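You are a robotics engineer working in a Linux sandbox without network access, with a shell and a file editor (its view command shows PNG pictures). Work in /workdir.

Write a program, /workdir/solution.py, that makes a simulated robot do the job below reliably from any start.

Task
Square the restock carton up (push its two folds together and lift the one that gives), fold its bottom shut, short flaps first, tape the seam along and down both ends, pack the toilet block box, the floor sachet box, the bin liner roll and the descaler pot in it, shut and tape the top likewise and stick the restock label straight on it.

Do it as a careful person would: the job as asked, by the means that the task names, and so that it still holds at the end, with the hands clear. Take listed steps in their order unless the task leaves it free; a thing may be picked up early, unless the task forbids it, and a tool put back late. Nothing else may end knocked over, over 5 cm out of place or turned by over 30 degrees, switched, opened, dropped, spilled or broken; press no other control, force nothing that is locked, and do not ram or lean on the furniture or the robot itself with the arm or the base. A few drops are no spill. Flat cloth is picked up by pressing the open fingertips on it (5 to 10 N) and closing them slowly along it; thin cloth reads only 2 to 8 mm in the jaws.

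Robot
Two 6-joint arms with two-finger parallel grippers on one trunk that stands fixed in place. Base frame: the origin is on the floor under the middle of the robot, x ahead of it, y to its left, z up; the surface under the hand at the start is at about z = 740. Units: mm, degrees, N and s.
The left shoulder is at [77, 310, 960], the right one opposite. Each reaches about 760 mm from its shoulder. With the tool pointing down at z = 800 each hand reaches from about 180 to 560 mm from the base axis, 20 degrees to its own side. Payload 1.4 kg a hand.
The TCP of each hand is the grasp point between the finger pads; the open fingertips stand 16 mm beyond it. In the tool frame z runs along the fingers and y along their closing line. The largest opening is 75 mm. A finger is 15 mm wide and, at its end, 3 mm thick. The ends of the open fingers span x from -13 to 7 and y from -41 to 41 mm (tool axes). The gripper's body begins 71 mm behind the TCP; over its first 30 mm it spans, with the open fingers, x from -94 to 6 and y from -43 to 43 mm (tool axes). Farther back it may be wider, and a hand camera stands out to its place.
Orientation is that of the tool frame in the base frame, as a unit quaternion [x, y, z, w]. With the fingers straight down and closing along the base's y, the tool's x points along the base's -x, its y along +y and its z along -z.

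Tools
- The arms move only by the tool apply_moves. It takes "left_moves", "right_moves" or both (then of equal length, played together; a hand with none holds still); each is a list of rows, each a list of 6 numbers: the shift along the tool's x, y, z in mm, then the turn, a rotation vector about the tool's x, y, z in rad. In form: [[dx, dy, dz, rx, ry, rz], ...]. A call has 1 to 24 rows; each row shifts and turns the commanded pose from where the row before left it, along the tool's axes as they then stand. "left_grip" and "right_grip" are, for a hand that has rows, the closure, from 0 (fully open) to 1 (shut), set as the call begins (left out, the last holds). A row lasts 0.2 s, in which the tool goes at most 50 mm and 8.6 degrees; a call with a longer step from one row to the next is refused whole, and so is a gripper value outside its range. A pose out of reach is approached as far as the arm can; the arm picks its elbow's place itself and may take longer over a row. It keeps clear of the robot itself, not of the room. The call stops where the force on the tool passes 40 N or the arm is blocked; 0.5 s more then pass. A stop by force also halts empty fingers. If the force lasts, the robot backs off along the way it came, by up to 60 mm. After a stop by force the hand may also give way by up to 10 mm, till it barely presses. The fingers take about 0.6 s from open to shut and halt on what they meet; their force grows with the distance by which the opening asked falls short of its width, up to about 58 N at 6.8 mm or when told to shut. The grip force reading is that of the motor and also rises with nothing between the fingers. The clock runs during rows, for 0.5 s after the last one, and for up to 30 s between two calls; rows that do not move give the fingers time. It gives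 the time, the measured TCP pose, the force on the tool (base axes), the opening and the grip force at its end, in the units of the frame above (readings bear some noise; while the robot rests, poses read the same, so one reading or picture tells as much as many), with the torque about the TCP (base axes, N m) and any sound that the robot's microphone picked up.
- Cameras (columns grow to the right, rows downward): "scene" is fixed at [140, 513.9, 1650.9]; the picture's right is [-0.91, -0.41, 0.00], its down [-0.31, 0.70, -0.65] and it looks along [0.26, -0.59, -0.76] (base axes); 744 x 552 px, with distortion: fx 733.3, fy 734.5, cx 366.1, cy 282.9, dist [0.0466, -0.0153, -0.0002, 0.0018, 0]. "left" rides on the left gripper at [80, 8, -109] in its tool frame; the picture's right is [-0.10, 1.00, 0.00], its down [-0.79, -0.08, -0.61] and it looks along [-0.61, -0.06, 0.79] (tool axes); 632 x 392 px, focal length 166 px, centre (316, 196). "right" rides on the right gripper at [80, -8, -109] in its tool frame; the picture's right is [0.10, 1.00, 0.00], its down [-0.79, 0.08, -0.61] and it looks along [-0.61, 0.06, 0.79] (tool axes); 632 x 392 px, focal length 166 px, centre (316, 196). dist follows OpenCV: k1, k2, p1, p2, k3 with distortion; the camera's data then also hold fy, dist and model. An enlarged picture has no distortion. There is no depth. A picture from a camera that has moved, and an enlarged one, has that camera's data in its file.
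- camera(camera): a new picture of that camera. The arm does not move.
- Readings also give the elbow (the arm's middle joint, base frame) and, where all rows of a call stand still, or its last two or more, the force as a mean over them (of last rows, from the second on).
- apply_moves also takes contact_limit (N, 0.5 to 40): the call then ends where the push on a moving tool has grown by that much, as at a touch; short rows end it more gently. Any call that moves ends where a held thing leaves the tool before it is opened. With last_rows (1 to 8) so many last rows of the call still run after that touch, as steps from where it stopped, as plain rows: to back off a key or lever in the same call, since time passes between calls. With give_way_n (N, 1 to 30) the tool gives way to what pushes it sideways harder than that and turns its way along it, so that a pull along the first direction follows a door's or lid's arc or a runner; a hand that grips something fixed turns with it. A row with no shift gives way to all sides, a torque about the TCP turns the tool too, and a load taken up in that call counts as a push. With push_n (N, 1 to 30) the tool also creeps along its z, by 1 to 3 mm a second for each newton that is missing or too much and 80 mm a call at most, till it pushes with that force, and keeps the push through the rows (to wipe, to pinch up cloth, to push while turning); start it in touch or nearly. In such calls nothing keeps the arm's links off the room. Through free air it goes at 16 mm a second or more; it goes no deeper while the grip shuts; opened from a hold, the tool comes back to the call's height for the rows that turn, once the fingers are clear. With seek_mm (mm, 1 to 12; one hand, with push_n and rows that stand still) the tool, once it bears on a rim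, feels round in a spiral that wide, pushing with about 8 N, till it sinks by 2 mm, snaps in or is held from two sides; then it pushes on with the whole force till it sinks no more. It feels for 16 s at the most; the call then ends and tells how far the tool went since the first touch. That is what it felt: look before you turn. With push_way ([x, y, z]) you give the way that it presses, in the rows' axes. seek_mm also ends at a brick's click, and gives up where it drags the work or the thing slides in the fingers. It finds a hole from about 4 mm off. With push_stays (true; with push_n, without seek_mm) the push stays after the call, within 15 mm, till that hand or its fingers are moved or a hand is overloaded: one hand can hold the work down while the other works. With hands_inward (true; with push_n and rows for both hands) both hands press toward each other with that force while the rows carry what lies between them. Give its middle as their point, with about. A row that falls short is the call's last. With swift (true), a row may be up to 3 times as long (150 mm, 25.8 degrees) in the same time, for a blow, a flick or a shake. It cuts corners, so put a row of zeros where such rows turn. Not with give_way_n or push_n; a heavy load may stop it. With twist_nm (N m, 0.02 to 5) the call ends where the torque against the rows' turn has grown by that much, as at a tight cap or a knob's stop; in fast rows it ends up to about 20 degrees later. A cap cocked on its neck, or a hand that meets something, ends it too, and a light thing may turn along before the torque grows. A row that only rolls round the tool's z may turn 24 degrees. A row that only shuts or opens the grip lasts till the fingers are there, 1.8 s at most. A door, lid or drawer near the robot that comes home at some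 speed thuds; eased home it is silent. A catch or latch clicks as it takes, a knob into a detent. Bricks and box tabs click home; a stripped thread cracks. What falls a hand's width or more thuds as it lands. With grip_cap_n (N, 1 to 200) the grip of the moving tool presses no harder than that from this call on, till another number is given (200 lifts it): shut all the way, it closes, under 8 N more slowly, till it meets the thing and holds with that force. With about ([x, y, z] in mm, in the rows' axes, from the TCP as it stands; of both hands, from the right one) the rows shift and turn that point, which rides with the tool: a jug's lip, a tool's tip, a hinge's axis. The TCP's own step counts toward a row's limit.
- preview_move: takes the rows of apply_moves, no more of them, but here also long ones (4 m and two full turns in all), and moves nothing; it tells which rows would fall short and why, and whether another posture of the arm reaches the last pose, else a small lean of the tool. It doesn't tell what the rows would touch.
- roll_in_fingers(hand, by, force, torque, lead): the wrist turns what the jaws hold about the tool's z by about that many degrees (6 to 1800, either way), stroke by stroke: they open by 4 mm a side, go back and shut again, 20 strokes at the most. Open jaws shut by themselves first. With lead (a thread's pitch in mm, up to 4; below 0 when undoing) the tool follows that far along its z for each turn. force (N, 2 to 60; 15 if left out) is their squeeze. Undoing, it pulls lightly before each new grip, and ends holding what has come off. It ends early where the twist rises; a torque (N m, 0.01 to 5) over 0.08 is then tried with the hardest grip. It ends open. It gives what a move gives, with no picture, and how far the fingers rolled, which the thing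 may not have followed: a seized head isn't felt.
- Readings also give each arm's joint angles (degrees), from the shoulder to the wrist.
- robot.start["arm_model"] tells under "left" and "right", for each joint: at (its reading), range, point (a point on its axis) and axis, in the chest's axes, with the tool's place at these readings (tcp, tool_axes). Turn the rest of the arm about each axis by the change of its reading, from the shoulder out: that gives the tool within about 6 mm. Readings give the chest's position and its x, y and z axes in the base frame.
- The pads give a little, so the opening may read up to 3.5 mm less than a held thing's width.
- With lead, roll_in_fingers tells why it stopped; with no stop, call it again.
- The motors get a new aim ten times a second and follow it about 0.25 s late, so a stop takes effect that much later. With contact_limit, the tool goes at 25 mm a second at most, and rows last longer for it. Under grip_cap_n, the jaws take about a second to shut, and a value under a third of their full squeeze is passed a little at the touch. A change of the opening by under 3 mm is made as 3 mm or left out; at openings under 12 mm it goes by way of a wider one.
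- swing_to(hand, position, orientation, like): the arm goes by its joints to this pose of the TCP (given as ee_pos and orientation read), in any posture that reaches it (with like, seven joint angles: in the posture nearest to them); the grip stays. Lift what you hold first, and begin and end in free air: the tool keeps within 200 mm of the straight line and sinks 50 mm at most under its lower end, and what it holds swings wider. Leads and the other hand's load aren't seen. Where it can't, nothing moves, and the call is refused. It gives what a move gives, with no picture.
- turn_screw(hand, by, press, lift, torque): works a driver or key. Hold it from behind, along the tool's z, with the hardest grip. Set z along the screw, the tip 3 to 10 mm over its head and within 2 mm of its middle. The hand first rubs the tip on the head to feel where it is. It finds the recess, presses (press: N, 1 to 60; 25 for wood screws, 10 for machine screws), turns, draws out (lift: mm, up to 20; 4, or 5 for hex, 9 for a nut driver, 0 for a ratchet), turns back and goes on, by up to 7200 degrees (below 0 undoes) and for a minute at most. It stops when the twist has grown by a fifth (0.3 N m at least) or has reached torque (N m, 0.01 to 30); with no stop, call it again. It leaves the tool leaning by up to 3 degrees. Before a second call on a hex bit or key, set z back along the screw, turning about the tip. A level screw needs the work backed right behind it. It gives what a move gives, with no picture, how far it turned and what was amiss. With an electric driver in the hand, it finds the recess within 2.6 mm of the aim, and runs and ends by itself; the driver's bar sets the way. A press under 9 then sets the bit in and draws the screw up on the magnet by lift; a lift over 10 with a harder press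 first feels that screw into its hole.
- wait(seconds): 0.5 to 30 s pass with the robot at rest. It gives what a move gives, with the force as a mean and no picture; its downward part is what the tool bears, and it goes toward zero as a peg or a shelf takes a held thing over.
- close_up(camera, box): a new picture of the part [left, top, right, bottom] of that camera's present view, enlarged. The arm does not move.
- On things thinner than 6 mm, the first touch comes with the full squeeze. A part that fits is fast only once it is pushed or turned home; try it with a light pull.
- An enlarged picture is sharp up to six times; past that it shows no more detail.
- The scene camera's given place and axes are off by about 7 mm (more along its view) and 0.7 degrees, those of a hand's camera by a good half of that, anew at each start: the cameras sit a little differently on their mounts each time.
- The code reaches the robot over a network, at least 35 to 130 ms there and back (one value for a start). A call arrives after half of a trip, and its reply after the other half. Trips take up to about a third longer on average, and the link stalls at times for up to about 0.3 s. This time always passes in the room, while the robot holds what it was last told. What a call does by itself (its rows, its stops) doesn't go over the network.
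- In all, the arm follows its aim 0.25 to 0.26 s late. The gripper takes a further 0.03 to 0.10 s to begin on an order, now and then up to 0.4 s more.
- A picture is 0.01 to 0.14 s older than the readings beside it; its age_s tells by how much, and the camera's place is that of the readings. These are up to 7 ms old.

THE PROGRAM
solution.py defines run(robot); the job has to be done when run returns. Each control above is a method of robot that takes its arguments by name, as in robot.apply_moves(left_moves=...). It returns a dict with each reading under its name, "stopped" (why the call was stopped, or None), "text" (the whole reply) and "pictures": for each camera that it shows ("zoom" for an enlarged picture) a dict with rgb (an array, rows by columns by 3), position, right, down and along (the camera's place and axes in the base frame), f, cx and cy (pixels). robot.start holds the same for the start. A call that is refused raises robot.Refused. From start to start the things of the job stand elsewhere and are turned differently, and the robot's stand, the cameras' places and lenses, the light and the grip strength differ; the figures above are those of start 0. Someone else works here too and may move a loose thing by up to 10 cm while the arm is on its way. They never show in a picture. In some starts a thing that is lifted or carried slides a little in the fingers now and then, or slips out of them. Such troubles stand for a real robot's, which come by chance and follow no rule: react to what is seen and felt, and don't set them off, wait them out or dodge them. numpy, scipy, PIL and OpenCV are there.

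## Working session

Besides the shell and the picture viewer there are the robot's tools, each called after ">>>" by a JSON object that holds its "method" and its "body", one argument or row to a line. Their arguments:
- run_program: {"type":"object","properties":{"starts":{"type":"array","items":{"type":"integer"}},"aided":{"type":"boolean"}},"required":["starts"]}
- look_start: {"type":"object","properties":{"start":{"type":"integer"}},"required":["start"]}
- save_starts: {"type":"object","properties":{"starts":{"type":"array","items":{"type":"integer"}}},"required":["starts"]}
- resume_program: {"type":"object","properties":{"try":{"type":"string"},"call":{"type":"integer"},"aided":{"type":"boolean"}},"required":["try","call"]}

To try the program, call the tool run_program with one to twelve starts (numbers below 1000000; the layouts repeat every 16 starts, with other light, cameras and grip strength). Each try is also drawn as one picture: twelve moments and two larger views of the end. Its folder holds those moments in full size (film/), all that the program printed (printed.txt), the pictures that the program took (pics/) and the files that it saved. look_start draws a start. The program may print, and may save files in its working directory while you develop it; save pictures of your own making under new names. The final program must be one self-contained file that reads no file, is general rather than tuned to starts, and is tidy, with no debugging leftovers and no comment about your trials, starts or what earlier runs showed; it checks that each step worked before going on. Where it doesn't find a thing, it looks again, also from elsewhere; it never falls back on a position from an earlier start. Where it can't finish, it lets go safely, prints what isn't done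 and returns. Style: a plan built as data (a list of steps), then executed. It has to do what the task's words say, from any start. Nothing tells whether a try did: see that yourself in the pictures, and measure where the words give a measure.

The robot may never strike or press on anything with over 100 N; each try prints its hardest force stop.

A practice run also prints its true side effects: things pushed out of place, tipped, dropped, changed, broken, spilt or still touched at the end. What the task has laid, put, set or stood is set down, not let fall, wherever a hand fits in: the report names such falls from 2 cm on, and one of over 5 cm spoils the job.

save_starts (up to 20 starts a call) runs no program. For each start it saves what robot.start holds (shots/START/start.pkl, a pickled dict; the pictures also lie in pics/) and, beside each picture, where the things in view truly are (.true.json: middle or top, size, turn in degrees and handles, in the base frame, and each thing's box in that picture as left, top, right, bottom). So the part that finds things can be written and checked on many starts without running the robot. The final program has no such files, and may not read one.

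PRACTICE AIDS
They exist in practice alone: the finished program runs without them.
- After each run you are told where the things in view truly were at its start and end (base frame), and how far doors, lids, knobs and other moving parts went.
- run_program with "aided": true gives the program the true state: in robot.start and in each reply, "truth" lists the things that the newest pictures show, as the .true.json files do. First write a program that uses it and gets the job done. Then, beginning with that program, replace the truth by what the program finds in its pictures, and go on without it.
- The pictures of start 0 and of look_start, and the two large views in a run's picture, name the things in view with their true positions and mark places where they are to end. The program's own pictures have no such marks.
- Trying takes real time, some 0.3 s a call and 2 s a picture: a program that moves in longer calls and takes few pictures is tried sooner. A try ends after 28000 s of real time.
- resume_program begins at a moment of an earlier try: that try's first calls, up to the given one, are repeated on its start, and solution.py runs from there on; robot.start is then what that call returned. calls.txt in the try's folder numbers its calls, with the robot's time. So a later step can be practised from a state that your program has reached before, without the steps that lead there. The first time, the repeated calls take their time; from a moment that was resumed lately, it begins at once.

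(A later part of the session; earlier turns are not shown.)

```bash
cd /workdir && sed -n 261,490p scene.py
```

```text
        self.go(arm, shifted(down, 60 * UP), mm=15)

    def lower(self, way, opening=24, dodges=()):
        """Lower the held thing along tool poses, let it go and draw back the same way.
        If it lands on something, try again with the last poses shifted by each dodge."""
        name, arm, grip, _ = self.held
        self.go(arm, way[:-1], mm=23)
        for dodge in (*dodges, None):
            self.go(arm, way[-1], mm=9)
            self.watch('lowered', 400, way[-1][:3, 3])
            if arm.now[2, 3] < way[-1][2, 3] + 16:
                break
            if dodge is None:
                self.go(arm, way[-2::-1], mm=23)
                raise Failed(f'something is in the way of the {name}')
            self.go(arm, way[:-5:-1], mm=15)
            way = np.r_[way[:-4], shifted(way[-4:], dodge)]
            self.go(arm, way[-4:-1], mm=12)
        arm.held, arm.weight, arm.point = NOTHING, (0.0, NONE), TIP
        self.go(arm, way[-1])
        self.go(arm, way[-1], width=min(LOADS[name].width + opening, 75), grip_cap_n=200)
        self.at[name], self.held = way[-1] @ np.linalg.inv(grip), None
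        self.go(arm, way[-2::-1], mm=23)

    def set_down(self, spot=None):
        """Set the held thing on the table, if no spot is given where it was taken from."""
        name, arm, grip, origin = self.held
        way = shifted((origin if spot is None else spot) @ grip, np.outer([65, 25, 0], UP))
        self.reach(arm, way[0])
        self.lower(way, 38 if name == 'tape gun' else 24)

    def carry(self, name, score, arm, grip, spot):
        self.note('carry', name, 'score', score, *(() if arm is None else (arm.name, spot[:2, 3].round(), round(heading(spot[:3, 0])))))
        if score <= 0:
            raise Failed(f'there is no place to put the {name}')
        self.park(self.other(arm))
        self.fetch(name, arm, grip)
        self.set_down(spot)

    def in_carton(self, arm, name, grips, box):
        """For each grip, the best tool pose in which a good comes to rest at its place in the carton, and its score."""
        (_, width, height), _, (x, y), turns = GOODS[name]
        turn, cant, inward = grid(turns, [12, 18, 24, 30] if y < 0 else [-4, 0, 4, 8], [0, 7])
        foot = np.c_[x - np.sign(x) * inward, y + 0 * cant, INSIDE + np.abs(sin(cant)) * width / 2]
        spots = box @ pose(foot, spin([1, 0, 0], cant * np.sign(y)) @ spin(UP, turn), -UP * height / 2)
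        down = spots[:, None] @ grips
        obstacles = [*TRUNK, *self.room(name, 'flat carton'), *carton(box, Form((2, 2, SPREAD + 6, SPREAD + 6), SHUT))]
        scores = arm.rate(down.reshape(-1, 1, 4, 4), [obstacles], arm.hand(width + 6)).reshape(len(spots), -1)
        best = (scores.clip(None, 1.3) - cant[:, None] / 100 - inward[:, None] / 25).argmax(0), np.arange(len(grips))
        return down[best], scores[best]

    def way_in(self, arm, name, grip, down):
        """Tool poses that lead a good down between the flaps, as far from them as can be, and their score."""
        load = LOADS[name]
        hand = np.r_[arm.hand(load.width + 6), np.c_[place(np.linalg.inv(grip), load.balls[:, :3]), load.balls[:, 3] - 4]]
        blocks, wide = self.shape(upper=(5, 5, SPREAD + 8, SPREAD + 8)), self.shape(upper=(SPREAD - 5,) * 4)
        obstacles = [[*TRUNK, *self.room(name)[1:], *blocks[::3], *blocks[1::3], *wide[7::3]]]
        nudges = np.transpose(grid([-9, 0, 9], [-6, 0, 6], [21], [-0.09, 0, 0.09], [-0.09, 0, 0.09], [0]))
        R, effort = self.box[:3, :3], np.count_nonzero(nudges, axis=1) / 60
        shifts, turns = nudges[:, :3] @ R.T, R @ motion(nudges)[:, :3, :3] @ R.T
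        ways = [(0, [down], 9)]
        for k in range(11):
            picks = np.flatnonzero(~nudges[:, 0].astype(bool) | (k > 1))
            poses = np.concatenate([pose(way[0][:3, 3] + shifts[picks], turns[picks] @ way[0][:3, :3]) for _, way, _ in ways])
            scores = arm.rate(poses[:, None], obstacles, hand).reshape(len(ways), -1)
            costs = [[way[0]] for way in ways] + 4 * np.exp(-2 * scores.clip(None, 1.6)) + effort[picks]
            order = np.argsort(costs, axis=None)
            order = order[np.sort(np.unique(poses[order].reshape(-1, 16).round(1), axis=0, return_index=True)[1])[:12]]
            ways = [(costs.flat[i], [poses[i], *ways[i // len(picks)][1]], min(ways[i // len(picks)][2], scores.flat[i])) for i in order]
        return np.array(ways[0][1]), ways[0][2]

    def staging(self, name, box, keep_out, interim=-1.0):
        """The best way to bring a good to a free spot from where one hand can put it in the carton.
        A spot from where it can merely be taken again is worth `interim`."""
        grips, (length, width, _) = self.grips(name)[0], GOODS[name].size
        spots = self.free_spots(name, np.arange(-55, 640, 45), np.arange(-815, 420, 45), np.arange(0, 180 if length > width else 1, 20), keep_out)
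        worth, standing = np.full(len(spots), -1.0), carton(box, Form((0, 0, SPREAD, SPREAD), SHUT))
        for arm in self.arms if len(spots) else ():
            scores = self.in_carton(arm, name, grips, box)[1].clip(interim)
            ks = np.argsort(-scores - RANDOM.uniform(0, 0.01, len(scores)))[:18]
            worth = np.maximum(worth, np.minimum(self.on_table(arm, name, spots, grips[ks], standing), scores[ks]).max(1))
        return self.transfer(name, spots, worth - np.linalg.norm(spots[:, :3, 3] - self.at[name][:3, 3], axis=1) / 9000, self.arms)

    def intrusion(self, name, keep_out):
        balls = LOADS[name].balls
        return -clearance(place(self.at[name], balls[:, :3]), balls[:, 3], keep_out)

    def make_way(self, name):
        """Move the other good that is most in the way of taking this one or of handing it over. False if none can be."""
        others = [other for other in GOODS if other in self.at and other != name]
        with self.without(*others):
            spot = self.staging(name, self.box, [])[3]
        keep_out = [(np.array([T[:3, 3] for T in (spot, self.at[name]) if T is not None]), np.array([105.0]))]
        for other in sorted(others, key=lambda other: -self.intrusion(other, keep_out)):
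            way = self.staging(other, self.box, keep_out, 0.45) if self.intrusion(other, keep_out) > 0 else (0,)
            if way[0] > 0.1:
                self.carry(other, *way)
                return True
        return False

    def packing(self, name):
        """The best way to bring a good straight into the carton: its score, the arm, the grip and the track."""
        grips, liking = self.grips(name)
        options, ways = [], [(0, None, None, None)]
        for arm in self.arms:
            downs, scores = self.in_carton(arm, name, grips, self.box)
            picks = self.on_table(arm, name, self.at[name][None], grips)[0]
            scores = np.where(picks > 0.1, np.minimum(scores, picks + 0.2), -1)
            options += [(scores[k] + liking[k], scores[k], arm, grips[k], downs[k]) for k in np.argsort(-scores - liking)[:4]]
        for _, score, arm, grip, down in sorted(options, key=lambda option: -option[0])[:4]:
            if score > 0:
                track, free = self.way_in(arm, name, grip, down)
                ways.append((min(score, free + 0.3) + free / 10, arm, grip, track))
        return max(ways, key=lambda way: way[0])

    def pack(self, name):
        """Put a good in the carton. If no hand can do that well, first bring it to a spot where the other
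        hand takes over, or clear its neighbours away."""
        if self.within(name):
            return self.tick_off(name, [])
        for tries_left in range(5, -1, -1):
            score, arm, grip, track = self.packing(name)
            if score > 0.45 or not tries_left:
                break
            detour = self.staging(name, self.box, [])
            if detour[0] > max(score + 0.1, 0.3) or not self.make_way(name):
                if detour[0] < score + 0.05:
                    break
                self.carry(name, *detour)
        self.note('pack', name, 'score', score, arm and arm.name)
        if score <= 0:
            raise Failed(f'no hand can bring the {name} into the carton')
        self.park(self.other(arm))
        self.fetch(name, arm, grip)
        self.reach(arm, track[0])
        along, across = self.box[:3, :2].T * np.sign(GOODS[name].slot)[:, None]
        far = GOODS[name].slot[1] < 0
        self.lower(self.confirm('carton', [arm]) @ track, 20 if far else 7, [6 * along - 8 * across] if far else [11 * across, 8 * along + 8 * across])
        self.watch('packed')
        self.tick_off(name, [arm])

    def within(self, name):
        return (np.abs(place(np.linalg.inv(self.box), self.at[name][:3, 3])[:2]) < (LONG / 2, WIDE / 2)).all()

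    def tick_off(self, name, arms):
        """See that a good lies in the carton. If it does not show there, seek it on the table."""
        x, y = grid(np.arange(-48, 49, 6), np.arange(-30, 31, 6))
        points = place(self.box, np.c_[GOODS[name].slot + np.c_[x, y], 0 * x + INSIDE + 38])
        share = self.shows(self.glance(points, arms=arms), points, GOODS[name].colour) if arms else 1
        self.note('in carton', name, share)
        if share < 0.02:
            self.at[name] = pose([*self.at[name][:2, 3], TABLE + GOODS[name].size[2] / 2])
            with suppress(Failed):
                self.look(name, 220, 180)
            if not self.within(name):
                raise Failed(f'the {name} has not come into the carton')
        self.packed[name] = self.at.pop(name)

    def gun_readying(self):
        """The best way to lay the tape gun so that the right hand can take it in the grip that it needs for taping."""
        name, right = 'tape gun', self.right
        spots = self.free_spots(name, np.arange(300, 720, 30), np.arange(-720, -300, 30), np.arange(-20, 90, 10), self.keep_out(45))
        worth = self.on_table(right, name, spots, TAPING_GRIP[None])[:, 0].clip(None, 1) if len(spots) else np.zeros(0)
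        worth -= np.linalg.norm(place(spots, GUN_MIDDLE) - place(self.gun_home, GUN_MIDDLE), axis=1) / 600
        return self.transfer(name, spots, worth, [right])

    def ready_gun(self):
        if self.on_table(self.right, 'tape gun', self.at['tape gun'][None], TAPING_GRIP[None]).max() < 0.6:
            self.carry('tape gun', *self.gun_readying())

    def return_gun(self):
        name = 'tape gun'
        if np.linalg.norm(place(self.at[name], GUN[:, :3]) - place(self.gun_home, GUN[:, :3]), axis=1).max() > 25:
            self.carry(name, *self.transfer(name, self.gun_home[None], np.ones(1), [self.right]))

    def keep_out(self, more=0):
        """The room that the carton needs about its station."""
        return [(np.array([[*self.station, TABLE + 20]]), np.array([195.0 + more]))]

    def let_go(self):
        """Stop pushing, let go of the carton, put back what is held, and draw both hands clear."""
        if self.held and self.held[1].width < LOADS[self.held[0]].width - 12:
            name, arm, grip, origin = self.held
            T = arm.now @ np.linalg.inv(grip)
            self.at[name], self.held = pose([*T[:2, 3], origin[2, 3]], spin(UP, heading(T[:3, 0]))), None
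            arm.held, arm.weight = NOTHING, (0.0, NONE)
            self.lost.add(name)
        for arm in self.arms:
            keeps = self.held and arm is self.held[1] or self.label and arm is self.label[0]
            self.go(arm, arm.now, push=NONE, mm=12, **{} if keeps else dict(width=min(arm.width + 20, 75), grip_cap_n=200))
            arm.point = TIP
        if self.form.upper[2] > 60 and not self.form.taped:
            self.reform(upper=tuple(np.minimum(self.form.upper, (88, 88, 60, 50))))
        for arm in self.arms:
            self.withdraw(arm)
            self.realign(arm)
        if self.held:
            self.park(self.other(self.held[1]))
            self.set_down()
        self.clear()

    def find_carton(self):
        """Look for the carton; until its flaps hold it square, it may have fallen flat again."""
        try:
            for name in {'carton', 'flat carton'} & set(self.at):
                self.look(name, 50, 20)
        except Failed:
            if 'carton' not in self.at or self.form.corner == 90:
                raise
            box, self.at['flat carton'] = self.at.pop('carton'), self.flat
            try:
                self.look('flat carton', 200, 60)
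            except Failed:
                self.box, self.flat = box, self.at.pop('flat carton')
                raise
            self.form = Form()

    def recover(self):
        """After a failure: let go, and look where things are now."""
        for _ in range(3):
            try:
                self.let_go()
                for name in sorted(self.lost):
                    self.look(name, 130, 180)
                    self.lost.remove(name)
                self.find_carton()
                return
            except (Failed, self.robot.Refused) as trouble:
                print(f'While letting go: {trouble}.')
                self.trouble(trouble)
```

```bash
cd /workdir && sed -n 1,380p job.py
```

```text
from scene import *
from itertools import islice


class Opening(Carrying):
    """Making room, squaring the carton up and turning it."""

    @staticmethod
    def beside(path, point, way):
        """Where a fingertip comes in, presses at a point of a thing that goes along a path, and leaves;
        and the ways in which it presses. The path rests for two moments at either end."""
        ways, back, over = path[:, :3, :3] @ way, np.zeros((len(path), 1)), np.zeros((len(path), 1))
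        back[[0, 1, -2, -1]], over[[0, -1]] = 19, 30
        return place(path, point) - back * ways + over * UP, ways

    def clamp(self, tracks, ways, force, width=0):
        """Take the carton between the hands, lead it along their tracks and let it go."""
        left, right = self.arms
        self.gather([tracks[left][0], tracks[right][0]], (width, 0))
        self.move({arm: track[1:3] for arm, track in tracks.items()}, mm=9)
        spans = []
        for k in range(2, len(tracks[left]) - 2):
            self.move({arm: track[k] for arm, track in tracks.items()}, {arm: force * ways[arm][k] for arm in tracks}, mm=13, deg=4)
            spans.append(np.linalg.norm(left.tip - right.tip))
            if k % 2: self.watch(f'clamped {spans[-1]:.0f}', 650, (left.tip + right.tip) / 2)
            if spans[-1] < spans[0] - 8 - force:
                raise Failed('the carton has slipped from between the hands')
        self.unclamp(tracks)

    def unclamp(self, tracks):
        self.move({arm: [arm.now, *shifted(arm.now, (track[-2:] - track[-3])[:, :3, 3])] for arm, track in tracks.items()},
                  dict.fromkeys(tracks, np.zeros((3, 3))), mm=10)

    def sliding(self, name, goal, grips, steep):
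        """The tracks in which two fingertips slide a thing over the table, the ways in which they press, and the score.
        The grips give each hand a point on the thing and a way to press."""
        path = np.array([between(self.at[name], goal, t) for t in np.linspace(-0.5, 1.5, 9).clip(0, 1)])
        room, tracks, ways, scores = [[*TRUNK, *self.room(name), *self.shape(T)] for T in path], {}, {}, []
        others = [block(pose(point), (150, 150, 2000)) for point in place(path, grips[1][0])]
        for arm, grip in zip(self.arms, grips):
            points, ways[arm] = self.beside(path, *grip)
            bite = ways[arm] @ STANCES[:, :, 2].T + 0.35 * (ways[arm] @ STANCES[:, :, 0].T).clip(None, 0)
            tracks[arm], score = arm.stroke(points, [near + [other] for near, other in zip(room, others)], arm.hand(0, 20),
                                            4 * unit(ways[arm] - steep * UP) @ STANCES[:, :, 2].T - 1e5 * (bite < -0.1))
            others = [arm.body(T, 0, 55) for T in tracks[arm]]
            scores.append(score)
        return tracks, ways, min(scores)

    def move_carton(self, goal):
        tracks, ways, score = self.sliding('carton', goal, [([side * (LONG / 2 + 5), 45, 10], [-side, 0, 0]) for side in (1, -1)], 0.6)
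        self.note('shove', 'both', 'score', score, tracks[self.left][2, :3, 2], tracks[self.right][2, :3, 2])
        if score <= 0:
            raise Failed('the hands cannot reach to slide the carton')
        self.clamp(tracks, ways, 8)
        self.box = goal
        self.look('carton', 50, 20)

    def dragging(self, goal):
        """Ways to slide the flat carton by two spots on its top, the handiest first."""
        x, y = grid(np.arange(100, -261, -60), [-100, -30, 30, 100])
        spots = np.c_[x, y, 0 * x + 8]
        ends = place(np.array([self.at['flat carton'], goal]), spots)
        strain = [np.abs(np.linalg.norm(ends[..., :2] - [60, 300 * arm.side], axis=-1) - 360).max(0) ** 2 / 1e4
                  + (260 - ends[..., 0].min(0)).clip(0) / 20 + np.abs(y) / 200 for arm in self.arms]
        costs = strain[0][:, None] + strain[1] + np.abs(ends[0, :, None, 1] - ends[0, :, 1] - 280) / 40
        for pair in np.transpose(np.unravel_index(np.argsort(costs, axis=None)[:3], costs.shape)):
            self.note('spots', spots[pair, :2].ravel())
            yield self.sliding('flat carton', goal, [(spot, -UP) for spot in spots[pair]], 0)

    def move_flat(self, goal, tracks):
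        """Press two fingertips on the flat carton and draw it along."""
        self.gather([track[0] for track in tracks.values()], (0, 0))
        self.confirm('flat carton')
        self.move({arm: track[1:3] for arm, track in tracks.items()}, mm=9)
        self.move({arm: track[2] for arm, track in tracks.items()}, dict.fromkeys(tracks, -5 * UP))
        self.watch('pressed', 650, goal[:3, 3])
        ways = {arm: np.diff(place(track[2:-2], TIP), axis=0) for arm, track in tracks.items()}
        self.move({arm: track[3:-2] for arm, track in tracks.items()},
                  {arm: 2.2 * way / np.linalg.norm(way, axis=1, keepdims=True).clip(4) - 5 * UP for arm, way in ways.items()}, mm=9, deg=4)
        self.watch('drawn', 650, goal[:3, 3])
        self.unclamp(tracks)
        self.at['flat carton'] = goal
        self.look('flat carton', 60, 25)

    def squaring(self, flat):
        """For each hand: the best track along which to open a flat carton, the point that does it, and its score."""
        along, near = flat[:3, 0], flat[:3, 1]
        inward, away, flip = grid([24, 30, 36, 43], np.arange(-10, 51, 6), [1, -1])
        arc = np.array([0, 30, 60, 90, 115, 140])
        paths = {self.left: [[FOLD_A + 12, 0, 60], [FOLD_A + 12, 0, 1], [FOLD_A - 5, 0, 1]],
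                 self.right: np.r_[[[FOLD_C - 22, 0, 60], [FOLD_C - 22, 0, 0]], np.c_[FOLD_B - 175 * cos(arc), 0 * arc, 7 + 165 * sin(arc)]]}
        plans = {}
        for arm, path in paths.items():
            way = -UP - arm.side * np.outer(np.tan(np.radians(inward)), along) - np.outer(np.tan(np.radians(away)), near)
            point = TIP - np.outer(flip, [0, 20, 0]) * (arm is self.right)
            tracks = pose(place(flat, path), axes(way, flip[:, None] * near)[:, None], point[:, None])
            scores = arm.rate(tracks, [[*TRUNK, *self.room('flat carton')]] * len(path), arm.hand(40 * (arm is self.right), 35))
            liking = -np.abs(away - 16) / 80 - np.abs(inward - (43 if arm is self.left else 30)) / 25
            k = np.argmax(np.where(scores > 0, scores.clip(None, 1) + liking, scores - 9))
            plans[arm] = tracks[k], point[k], min(scores[k], (arm.strength(tracks[k, 1], -arm.side * along) - 14) / 3.5)
        return plans

    def squarable(self, flat):
        return min(score for _, _, score in self.squaring(flat).values())

    def choose_station(self):
        """The spot nearest to the arms' favourite where the carton has room to stand and turn."""
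        spots = np.transpose(grid(np.arange(400, 490, 10), np.arange(-190, -80, 10), [TABLE + 20]))
        lack = (140 - self.inside(spots)).clip(0) + (185 - clearance(spots[:, None] + [NONE, 40 * UP], 0, self.room('flat carton')[1:])).clip(0)
        self.station = spots[np.argmin(2 * lack + np.linalg.norm(spots[:, :2] - STATION, axis=1)), :2]

    def flat_move(self):
        """The nearest pose to which the flat carton can be slid and at which both hands reach its folds well, and the hands' tracks."""
        flat = self.at['flat carton']
        x, y, turn = grid(*[np.arange(-200, 201, 25)] * 2, np.arange(-45, 46, 15))
        poses = pose(flat[:3, 3] + np.c_[x, y, 0 * x], spin(UP, turn) @ flat[:3, :3])
        rim = dotted(rectangle(FOLD_C, FOLD_A, -136, 136, 4), 60)[0]
        here, there, room = place(flat, rim), place(poses, rim), self.room('flat carton')[1:]
        away, gap = np.linalg.norm(there - here, axis=-1).mean(1), clearance(here, 0, room)
        free = np.all([clearance(here + t * (there - here), 0, room) > min(30, gap + 30 * t) for t in (0.25, 0.5, 0.75, 1)], 0)
        free &= (self.inside(there).min(1) > -20) & (away > 1)
        goals = (goal for goal in poses[free][np.argsort(away[free])] if self.squarable(goal) > 1.1)
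        for goal in islice(goals, 10):
            self.note('flat goal', step(flat, goal) * [1, 1, 1, 57, 57, 57])
            for tracks, _, score in self.dragging(goal):
                self.note('nudge', 'both', 'score', score, tracks[self.left][2, :3, 2], tracks[self.right][2, :3, 2])
                if score > 0.4:
                    return goal, tracks
        raise Failed('there is no place to square the carton up')

    def clear_goods(self, flats, hands=()):
        """Move the goods that lie where the hands, the flat carton or the opened one need room, or that it would shut in."""
        keep_out = [*self.keep_out(), *hands] + [block(flat, (440, 300, 200), [-80, 0, 0]) for flat in flats]
        with self.without('flat carton', *GOODS):
            keep_out += [arm.body(plan[0][1], 40, 15) for arm, plan in self.squaring(flats[-1]).items()]
            guns = [T for T in (self.at['tape gun'], self.gun_readying()[3]) if T is not None]
        keep_out += [(place(T, GUN[:, :3]), GUN[:, 3] + 32) for T in guns]
        box = self.facing(self.station, UPRIGHT, PACKING)
        for name in [*GOODS] * 2:
            later = max(self.on_table(arm, name, self.at[name][None], self.grips(name)[0], carton(box, Form((0, 0, SPREAD, SPREAD), SHUT))).max()
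                        for arm in self.arms)
            if self.intrusion(name, keep_out) > 5 or later < 0.2:
                way = self.staging(name, box, keep_out, 0.45)
                if way[0] > 0.12:
                    self.carry(name, *way)

    def make_room(self):
        """Choose where the carton is to stand, clear the goods from there and slide the flat carton within reach."""
        if 'carton' in self.at:
            return
        if self.attempt > 1:
            self.ready_gun()
        for _ in range(4):
            flat = self.at['flat carton']
            with self.without(*GOODS):
                self.choose_station()
                if self.squarable(flat) > 0.5:
                    break
                goal, tracks = self.flat_move()
            self.clear_goods([between(flat, goal, t) for t in np.linspace(0, 1, 4)],
                             [arm.body(T, 0, 15) for arm, track in tracks.items() for T in track[1:-1:2]])
            self.move_flat(goal, tracks)
        self.clear_goods([self.at['flat carton']])
        self.choose_station()
        self.note('station', self.station)

    def square_up(self):
        """Push the two folds together, lift the one that gives, and bend the walls over till they stay square."""
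        left, right = self.arms
        if 'carton' in self.at:
            return
        plans = self.squaring(self.at['flat carton'])
        self.note('square', 'both', 'score', min(plan[2] for plan in plans.values()))
        if min(score for _, _, score in plans.values()) < 0.25:
            raise Failed('the hands cannot reach the folds')
        self.gather([track[0] for track, _, _ in plans.values()], (0, 40))
        self.confirm('flat carton')
        flat, right.point = self.at['flat carton'], plans[right][1]
        along = flat[:3, 0]

        def to(arm, point):
            return pose(point, plans[arm][0][0, :3, :3], arm.point)

        def arc(angles, lower=0):
            angles, lower = np.asarray(angles), np.asarray(lower)
            return to(right, fold + np.outer(172 - 172 * cos(angles) - 0.5 * lower, along) + np.outer(172 * sin(angles) - lower, UP))

        def squeeze(force, track):
            track = np.reshape(track, (-1, 4, 4))
            self.move({left: [left.aim] * len(track), right: track}, {left: -force * along - 8 * UP, right: force * along}, mm=4)
            if (right.working - place(right.aim, right.point)) @ along > 12 + force:
                self.slips += 1
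                raise Failed('a fingertip has slipped off its fold')
            return np.linalg.norm(left.working - right.working)

        spots = {left: place(flat, [FOLD_A + 11, 0, 0]), right: place(flat, [FOLD_C - 16, 0, 0])}
        self.move({arm: to(arm, spot + np.outer([25, 8], UP)) for arm, spot in spots.items()}, mm=10)
        self.move({arm: to(arm, spot) for arm, spot in spots.items()}, dict.fromkeys(self.arms, -2 * UP), mm=3)
        table = right.working[2]
        self.note('table', left.working, right.working)
        if max(table, left.working[2]) > TABLE + 12:
            raise Failed('a fingertip has not come down on the table')
        self.move({left: to(left, left.working), right: to(right, right.working + 6 * UP)}, {left: -8 * UP, right: NONE})
        fold = np.r_[(left.working - (FOLD_A - FOLD_C + 4) * along)[:2], table + 5]
        self.go(right, to(right, fold), mm=4)
        self.go(right, to(right, fold + 3 * along), push=3 * along, mm=4)
        fold, hardest, miss = right.working - 1.5 * along, min(24, *[arm.strength(arm.now, -arm.side * along) for arm in self.arms]), 0
        hook = np.outer([-10, -12, -10, -4, 2], along) + np.outer([4, 24, 0, 0, 0], UP)
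        for rise in np.array([7.5, 8.5, 6.5, 9.2]) - 0.8 * (self.slips % 3):
            fold[2] = table + rise
            for _ in range(8):
                self.go(right, to(right, fold + hook - miss * UP), push=np.zeros((5, 3)), mm=6)
                self.note(rise, right.working - fold, 'miss', miss)
                if abs(right.working[2] - fold[2]) < 1:
                    break
                miss += 0.7 * (right.working[2] - fold[2])
            squeeze(4, right.aim)
            shut = squeeze(10, to(right, right.working - 1.5 * along + UP))
            squeeze(hardest, shifted(right.aim, 10 * UP))
            self.go(right, arc([8, 14]), mm=4)
            squeeze(10, arc([22, 30]))
            span = squeeze(6, arc([37, 44, 50], [1, 4, 7]))
            self.watch('lifted', 600, flat[:3, 3] - 85 * along)
            self.note(shut, span)
            if span < shut - 29:
                break
            squeeze(4, arc([40, 30, 20, 10, 0]))
        else:
            raise Failed('the flat carton does not give')
        flat = shifted(flat, along * ((left.working - flat[:3, 3]) @ along - FOLD_A))
        angles = np.arange(55, 91, 5)
        forces = np.interp(angles, [35, 60, 90], [7, 4, 3])[:, None] * along
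        self.move({left: [left.aim] * len(angles), right: arc(angles, np.interp(angles, [35, 80], [0, 20]))},
                  {left: -forces - 6 * UP, right: forces - 3 * UP}, mm=15)
        self.move({left: left.aim, right: right.aim}, {left: NONE, right: along - 12 * UP})
        if np.linalg.norm(right.working - place(right.aim, right.point)) > 40:
            squeeze(3, arc(np.arange(80, -1, -10)))
            raise Failed('the carton has not opened')
        self.flat, self.form = self.at.pop('flat carton'), Form(corner=80)
        self.box = pose(place(flat, [-15, 0, WIDE / 2]), axes(flat[:3, 1], along))
        self.go(left, shifted(left.aim, 25 * along + 30 * UP))
        self.park(left)
        self.watch('pressed', 600, flat[:3, 3] + 80 * UP)
        self.go(right, shifted(arc(np.arange(95, 141, 5), 18), -10 * along), push=-5 * UP, mm=10)
        self.watch('over', 600, flat[:3, 3] + 80 * UP)
        self.go(right, shifted(arc(np.arange(135, 84, -5), 18), -10 * along), push=-2 * UP, mm=15)
        self.go(right, [shifted(right.aim, 25 * UP - 8 * along), shifted(right.aim, 55 * UP - 50 * along)], push=NONE, mm=12)
        right.point = TIP
        self.box = shifted(self.box, -30 * along)
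        self.look('carton', 50, 15)

    def stand_up(self, height, turn):
        """Tip the carton, which lies open toward the robot, upright by its upper long flap."""
        arm, start, goal = self.right, self.box, self.facing(self.station, height, turn)
        if start[2, 2] > 0.5:
            return
        edge = np.array([0, WIDE / 2 + 2, TABLE - goal[2, 3]])
        here = pose(place(start, edge), start[:3, :3])
        there = pose(place(goal, edge), goal[:3, :3] @ spin([1, 0, 0], -90))
        pivots = np.array([here] * 4 + [shifted(here, 22 * UP), shifted(there, 22 * UP)] + [there] * 5)
        skew, flip = grid(np.arange(-45, 46, 15), [1, -1])
        corners = np.transpose(grid([-122, 122], [-87], [edge[2], 50]))
        plans = []
        for tip, top in zip(*grid([28, 36, 45], [62, 70, 80, 90])):
            angles = np.r_[0, 0, tip / 2, tip, tip, 50, 50, top, (top + 90) / 2, 90, 90]
            boxes = pivots @ pose(NONE, spin([1, 0, 0], angles), edge)
            loose = spin([-1, 0, 0], angles - angles.clip(tip, top))
            jaws = loose @ (spin([0, 1, 0], skew) @ axes(-UP, flip[:, None] * [1, 0, 0]))[:, None]
            tracks = boxes @ pose([-WIDE / 2 * cos(self.form.corner), -WIDE / 2, RIM[3] + 62], jaws)
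            tracks[:, [0, -1]] = tracks[:, [0, -1]] @ pose(-55 * UP)
            scores = arm.rate(tracks, [[*TRUNK, *self.room(), *self.shape(T)[:-2]] for T in boxes], arm.hand(50))
            scores = np.minimum(scores, 0.5 + clearance(place(boxes, corners), 0, self.room()[1:]).min() / 30)
            merit = np.where(scores > 0, scores.clip(None, 0.8) - np.abs(skew) / 200 + (tip + top) / 150, scores - 9)
            plans.append((merit.max(), tracks[merit.argmax()], top))
        merit, track, top = max(plans, key=lambda plan: plan[0])
        self.note('stand up', 'right', 'score', merit, 'top', top, 'z', track[0, :3, 2].round(1))
        if merit < -1:
            raise Failed('the right hand cannot reach to stand the carton up')
        self.park(self.left)
        self.reach(arm, track[0], 60)
        track[:5] = self.confirm('carton', [arm]) @ track[:5]
        self.go(arm, track[1:4], mm=11)
        self.pinch(arm)
        self.watch('pinched')
        self.maybe = [(goal, self.form)]
        self.go(arm, track[4:7], mm=15, deg=4)
        self.go(arm, track[7], mm=10, deg=3)
        self.watch('tipped')
        self.go(arm, arm.aim, width=18)
        self.go(arm, track[8:10], mm=10)
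        self.go(arm, arm.aim, width=44)
        self.go(arm, shifted(track[10], 10 * UP), mm=14)
        self.box, self.maybe = goal, [(goal @ pose(edge, spin([1, 0, 0], -90), edge), self.form)]
        self.look('carton', 40, 15)
        if self.box[2, 2] < 0.5:
            raise Failed('the carton has fallen back')

    def turn_over(self):
        """Clamp the carton by its end walls, close to the near side so that its weight helps, give it
        a quarter turn and set it down on its side."""
        left, right = self.arms
        if self.box[2, 2] < 0.5:
            return
        goal = self.facing(self.station + [30, 0], self.box[2, 3], TURNING)
        if np.linalg.norm(step(goal, self.box) * [1, 1, 0, 0, 0, 200]) > 50:
            self.move_carton(goal)
        start, form, axis = self.box @ pose(NONE, spin([1, 0, 0], 180)), Form(lower=SHUT), np.array([0, -50, 9])
        roll, height, part = np.transpose([(0, 127, 0)] * 3 + [(6, 160, 0.1), (22, 194, 0.25), (45, 206, 0.35), (68, 198, 0.45),
                                                              (90, 176, 0.55)] + [(90, 135, 1)] * 3)
        spots = place(start, axis) + part[:, None] * (goal[:3, 3] - place(start, axis))
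        turns = spin(start[:3, 0], roll)
        path = pose(np.c_[spots[:, :2], TABLE + height], turns @ start[:3, :3], axis)
        swept = [[block(T, (LONG + BOARD, 330, 330), [0, 0, 25])] for T in path]
        (drives, inward), (pivots, outward) = (self.beside(path, axis + [side * (LONG / 2 + 5), 0, 0], [-side, 0, 0]) for side in (1, -1))
        twist, first, last = grid(np.arange(0, 360, 15), np.arange(-40, 51, 10), np.arange(-40, 51, 10))
        across = (turns @ (spin(start[:3, 0], twist) @ UP)[:, None, :, None])[..., 0]
        lean = (first[:, None] + (last - first)[:, None] * roll / 90)[..., None]
        jaws = axes(cos(lean) * inward - sin(lean) * across, across)
        tracks = {left: self.best(left, pose(drives, jaws, TIP), swept, left.hand(30, 20), 'turn the carton'),
                  right: self.stroke(right, pivots, swept, right.hand(0, 20), 'turn the carton', 3 * outward @ STANCES[:, :, 2].T)}
        self.maybe = [(path[-1], form)]
        self.clamp(tracks, {left: inward, right: outward}, 10, 30)
        self.maybe, self.box, self.form = [(self.box, self.form)], path[-1], form
        self.watch('set down')
        self.look('carton', 50, 15)
        if self.box[2, 2] > 0.5:
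            raise Failed('the carton has not turned')


class Closing(Opening):
    """Folding and taping the upper end of the carton."""

    def flap_point(self, k, angles, radii, along, out=5):
        """Points just outside (or inside) an upper flap at these angles, and the ways in which a finger presses there."""
        frames = self.box @ flap_frame(k, angles) @ pose(np.stack(np.broadcast_arrays(out, along, radii), -1))
        return frames[:, :3, 3], -np.sign(out) * frames[:, :3, 0]

    def taping_pose(self):
        return self.facing(np.array([max(self.station[0], STATION[0]), self.station[1]]), self.box[2, 3], TAPING)

    def bears(self, arm, what):
        """Check that a hand which presses on the flaps has come down to the carton's top, and no farther."""
        self.note('bears', arm.name, place(np.linalg.inv(self.box), arm.tip) - TOP * UP)
        if not -22 < arm.tip[2] - self.box[2, 3] - TOP < 22:
            raise Failed(f'{what} not lie flat')

    def pinch_track(self, k, angles, others, boxes=None):
        """Poses in which the left hand holds the end of a long flap at these angles; first and last stand back."""
        side, boxes = 1 if k == 2 else -1, np.array([self.box] * len(angles)) if boxes is None else boxes
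        skew, flip = grid(np.arange(30, 91, 5), [1, -1])
        jaws = pose([0, -100 * side, 64], spin([side, 0, 0], skew) @ axes(-UP, flip[:, None] * [0, 1, 0]))
        tracks = boxes @ flap_frame(k, np.array(angles)) @ jaws[:, None]
        tracks[:, [0, -1]] = tracks[:, [0, -1]] @ pose(-50 * UP)
        shapes = [self.shape(T, upper=(90, 90, *self.form.upper[2:])) for T in boxes]
        shapes = [shape[:3 * k + 1] + shape[3 * k + 2:] + more for shape, more in zip(shapes, others)]
        return self.best(self.left, tracks, shapes, self.left.hand(24, 20), 'hold a long flap')

    def astride(self, flaps, angles, along, face, shapes, gape):
        """Bring each hand, with open jaws, over its flap. Returns the tracks in which the pad of one finger, which does
        not slip as its back would, leads that flap through these angles; and the ways in which the pads press."""
        room, plans = [[*TRUNK, *self.room(), *shape] for shape in shapes], []
        radii = np.r_[115, np.interp(angles[1:], [45, 120], [68, 60])]
        faces = {arm: self.flap_point(k, angles, radii, along, 2 * face) for arm, k in zip(self.arms, flaps)}
        for order in (self.arms, self.arms[::-1]):
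            others, tracks, scores = [block(self.box, (300, 300, 2000), [-160 * order[0].side, 0, 0])] * len(room), {}, []
            for arm in order:
                points, ways = faces[arm]
                facing = STANCES[:, :, 1] @ ways[0]
                liking = 6 * (ways @ STANCES[:, :, 2].T).clip(None, 0.2) + 3 * np.abs(facing) - 1e5 * (np.abs(facing) < 0.6)
                tracks[arm], score = arm.stroke(points, [near + [other] for near, other in zip(room, others)], arm.hand(gape, 30),
                                                liking, TIP - np.outer(np.sign(facing), [0, gape / 2, 0]))
                others = [arm.body(T, gape, 40) for T in tracks[arm]]
                scores.append(score)
            plans.append((min(scores), tracks))
        score, tracks = max(plans, key=lambda plan: plan[0])
        self.note('astride', 'both', 'score', score, *[(faces[arm][1][k] @ tracks[arm][k, :3, :3] * 10).round() for arm in self.arms for k in (2, -1)])
        if score < -0.4:
            raise Failed('the hands cannot reach the flaps')
        self.gather([tracks[arm][0] for arm in self.arms], (gape, gape))
        moved = self.confirm('carton')
```

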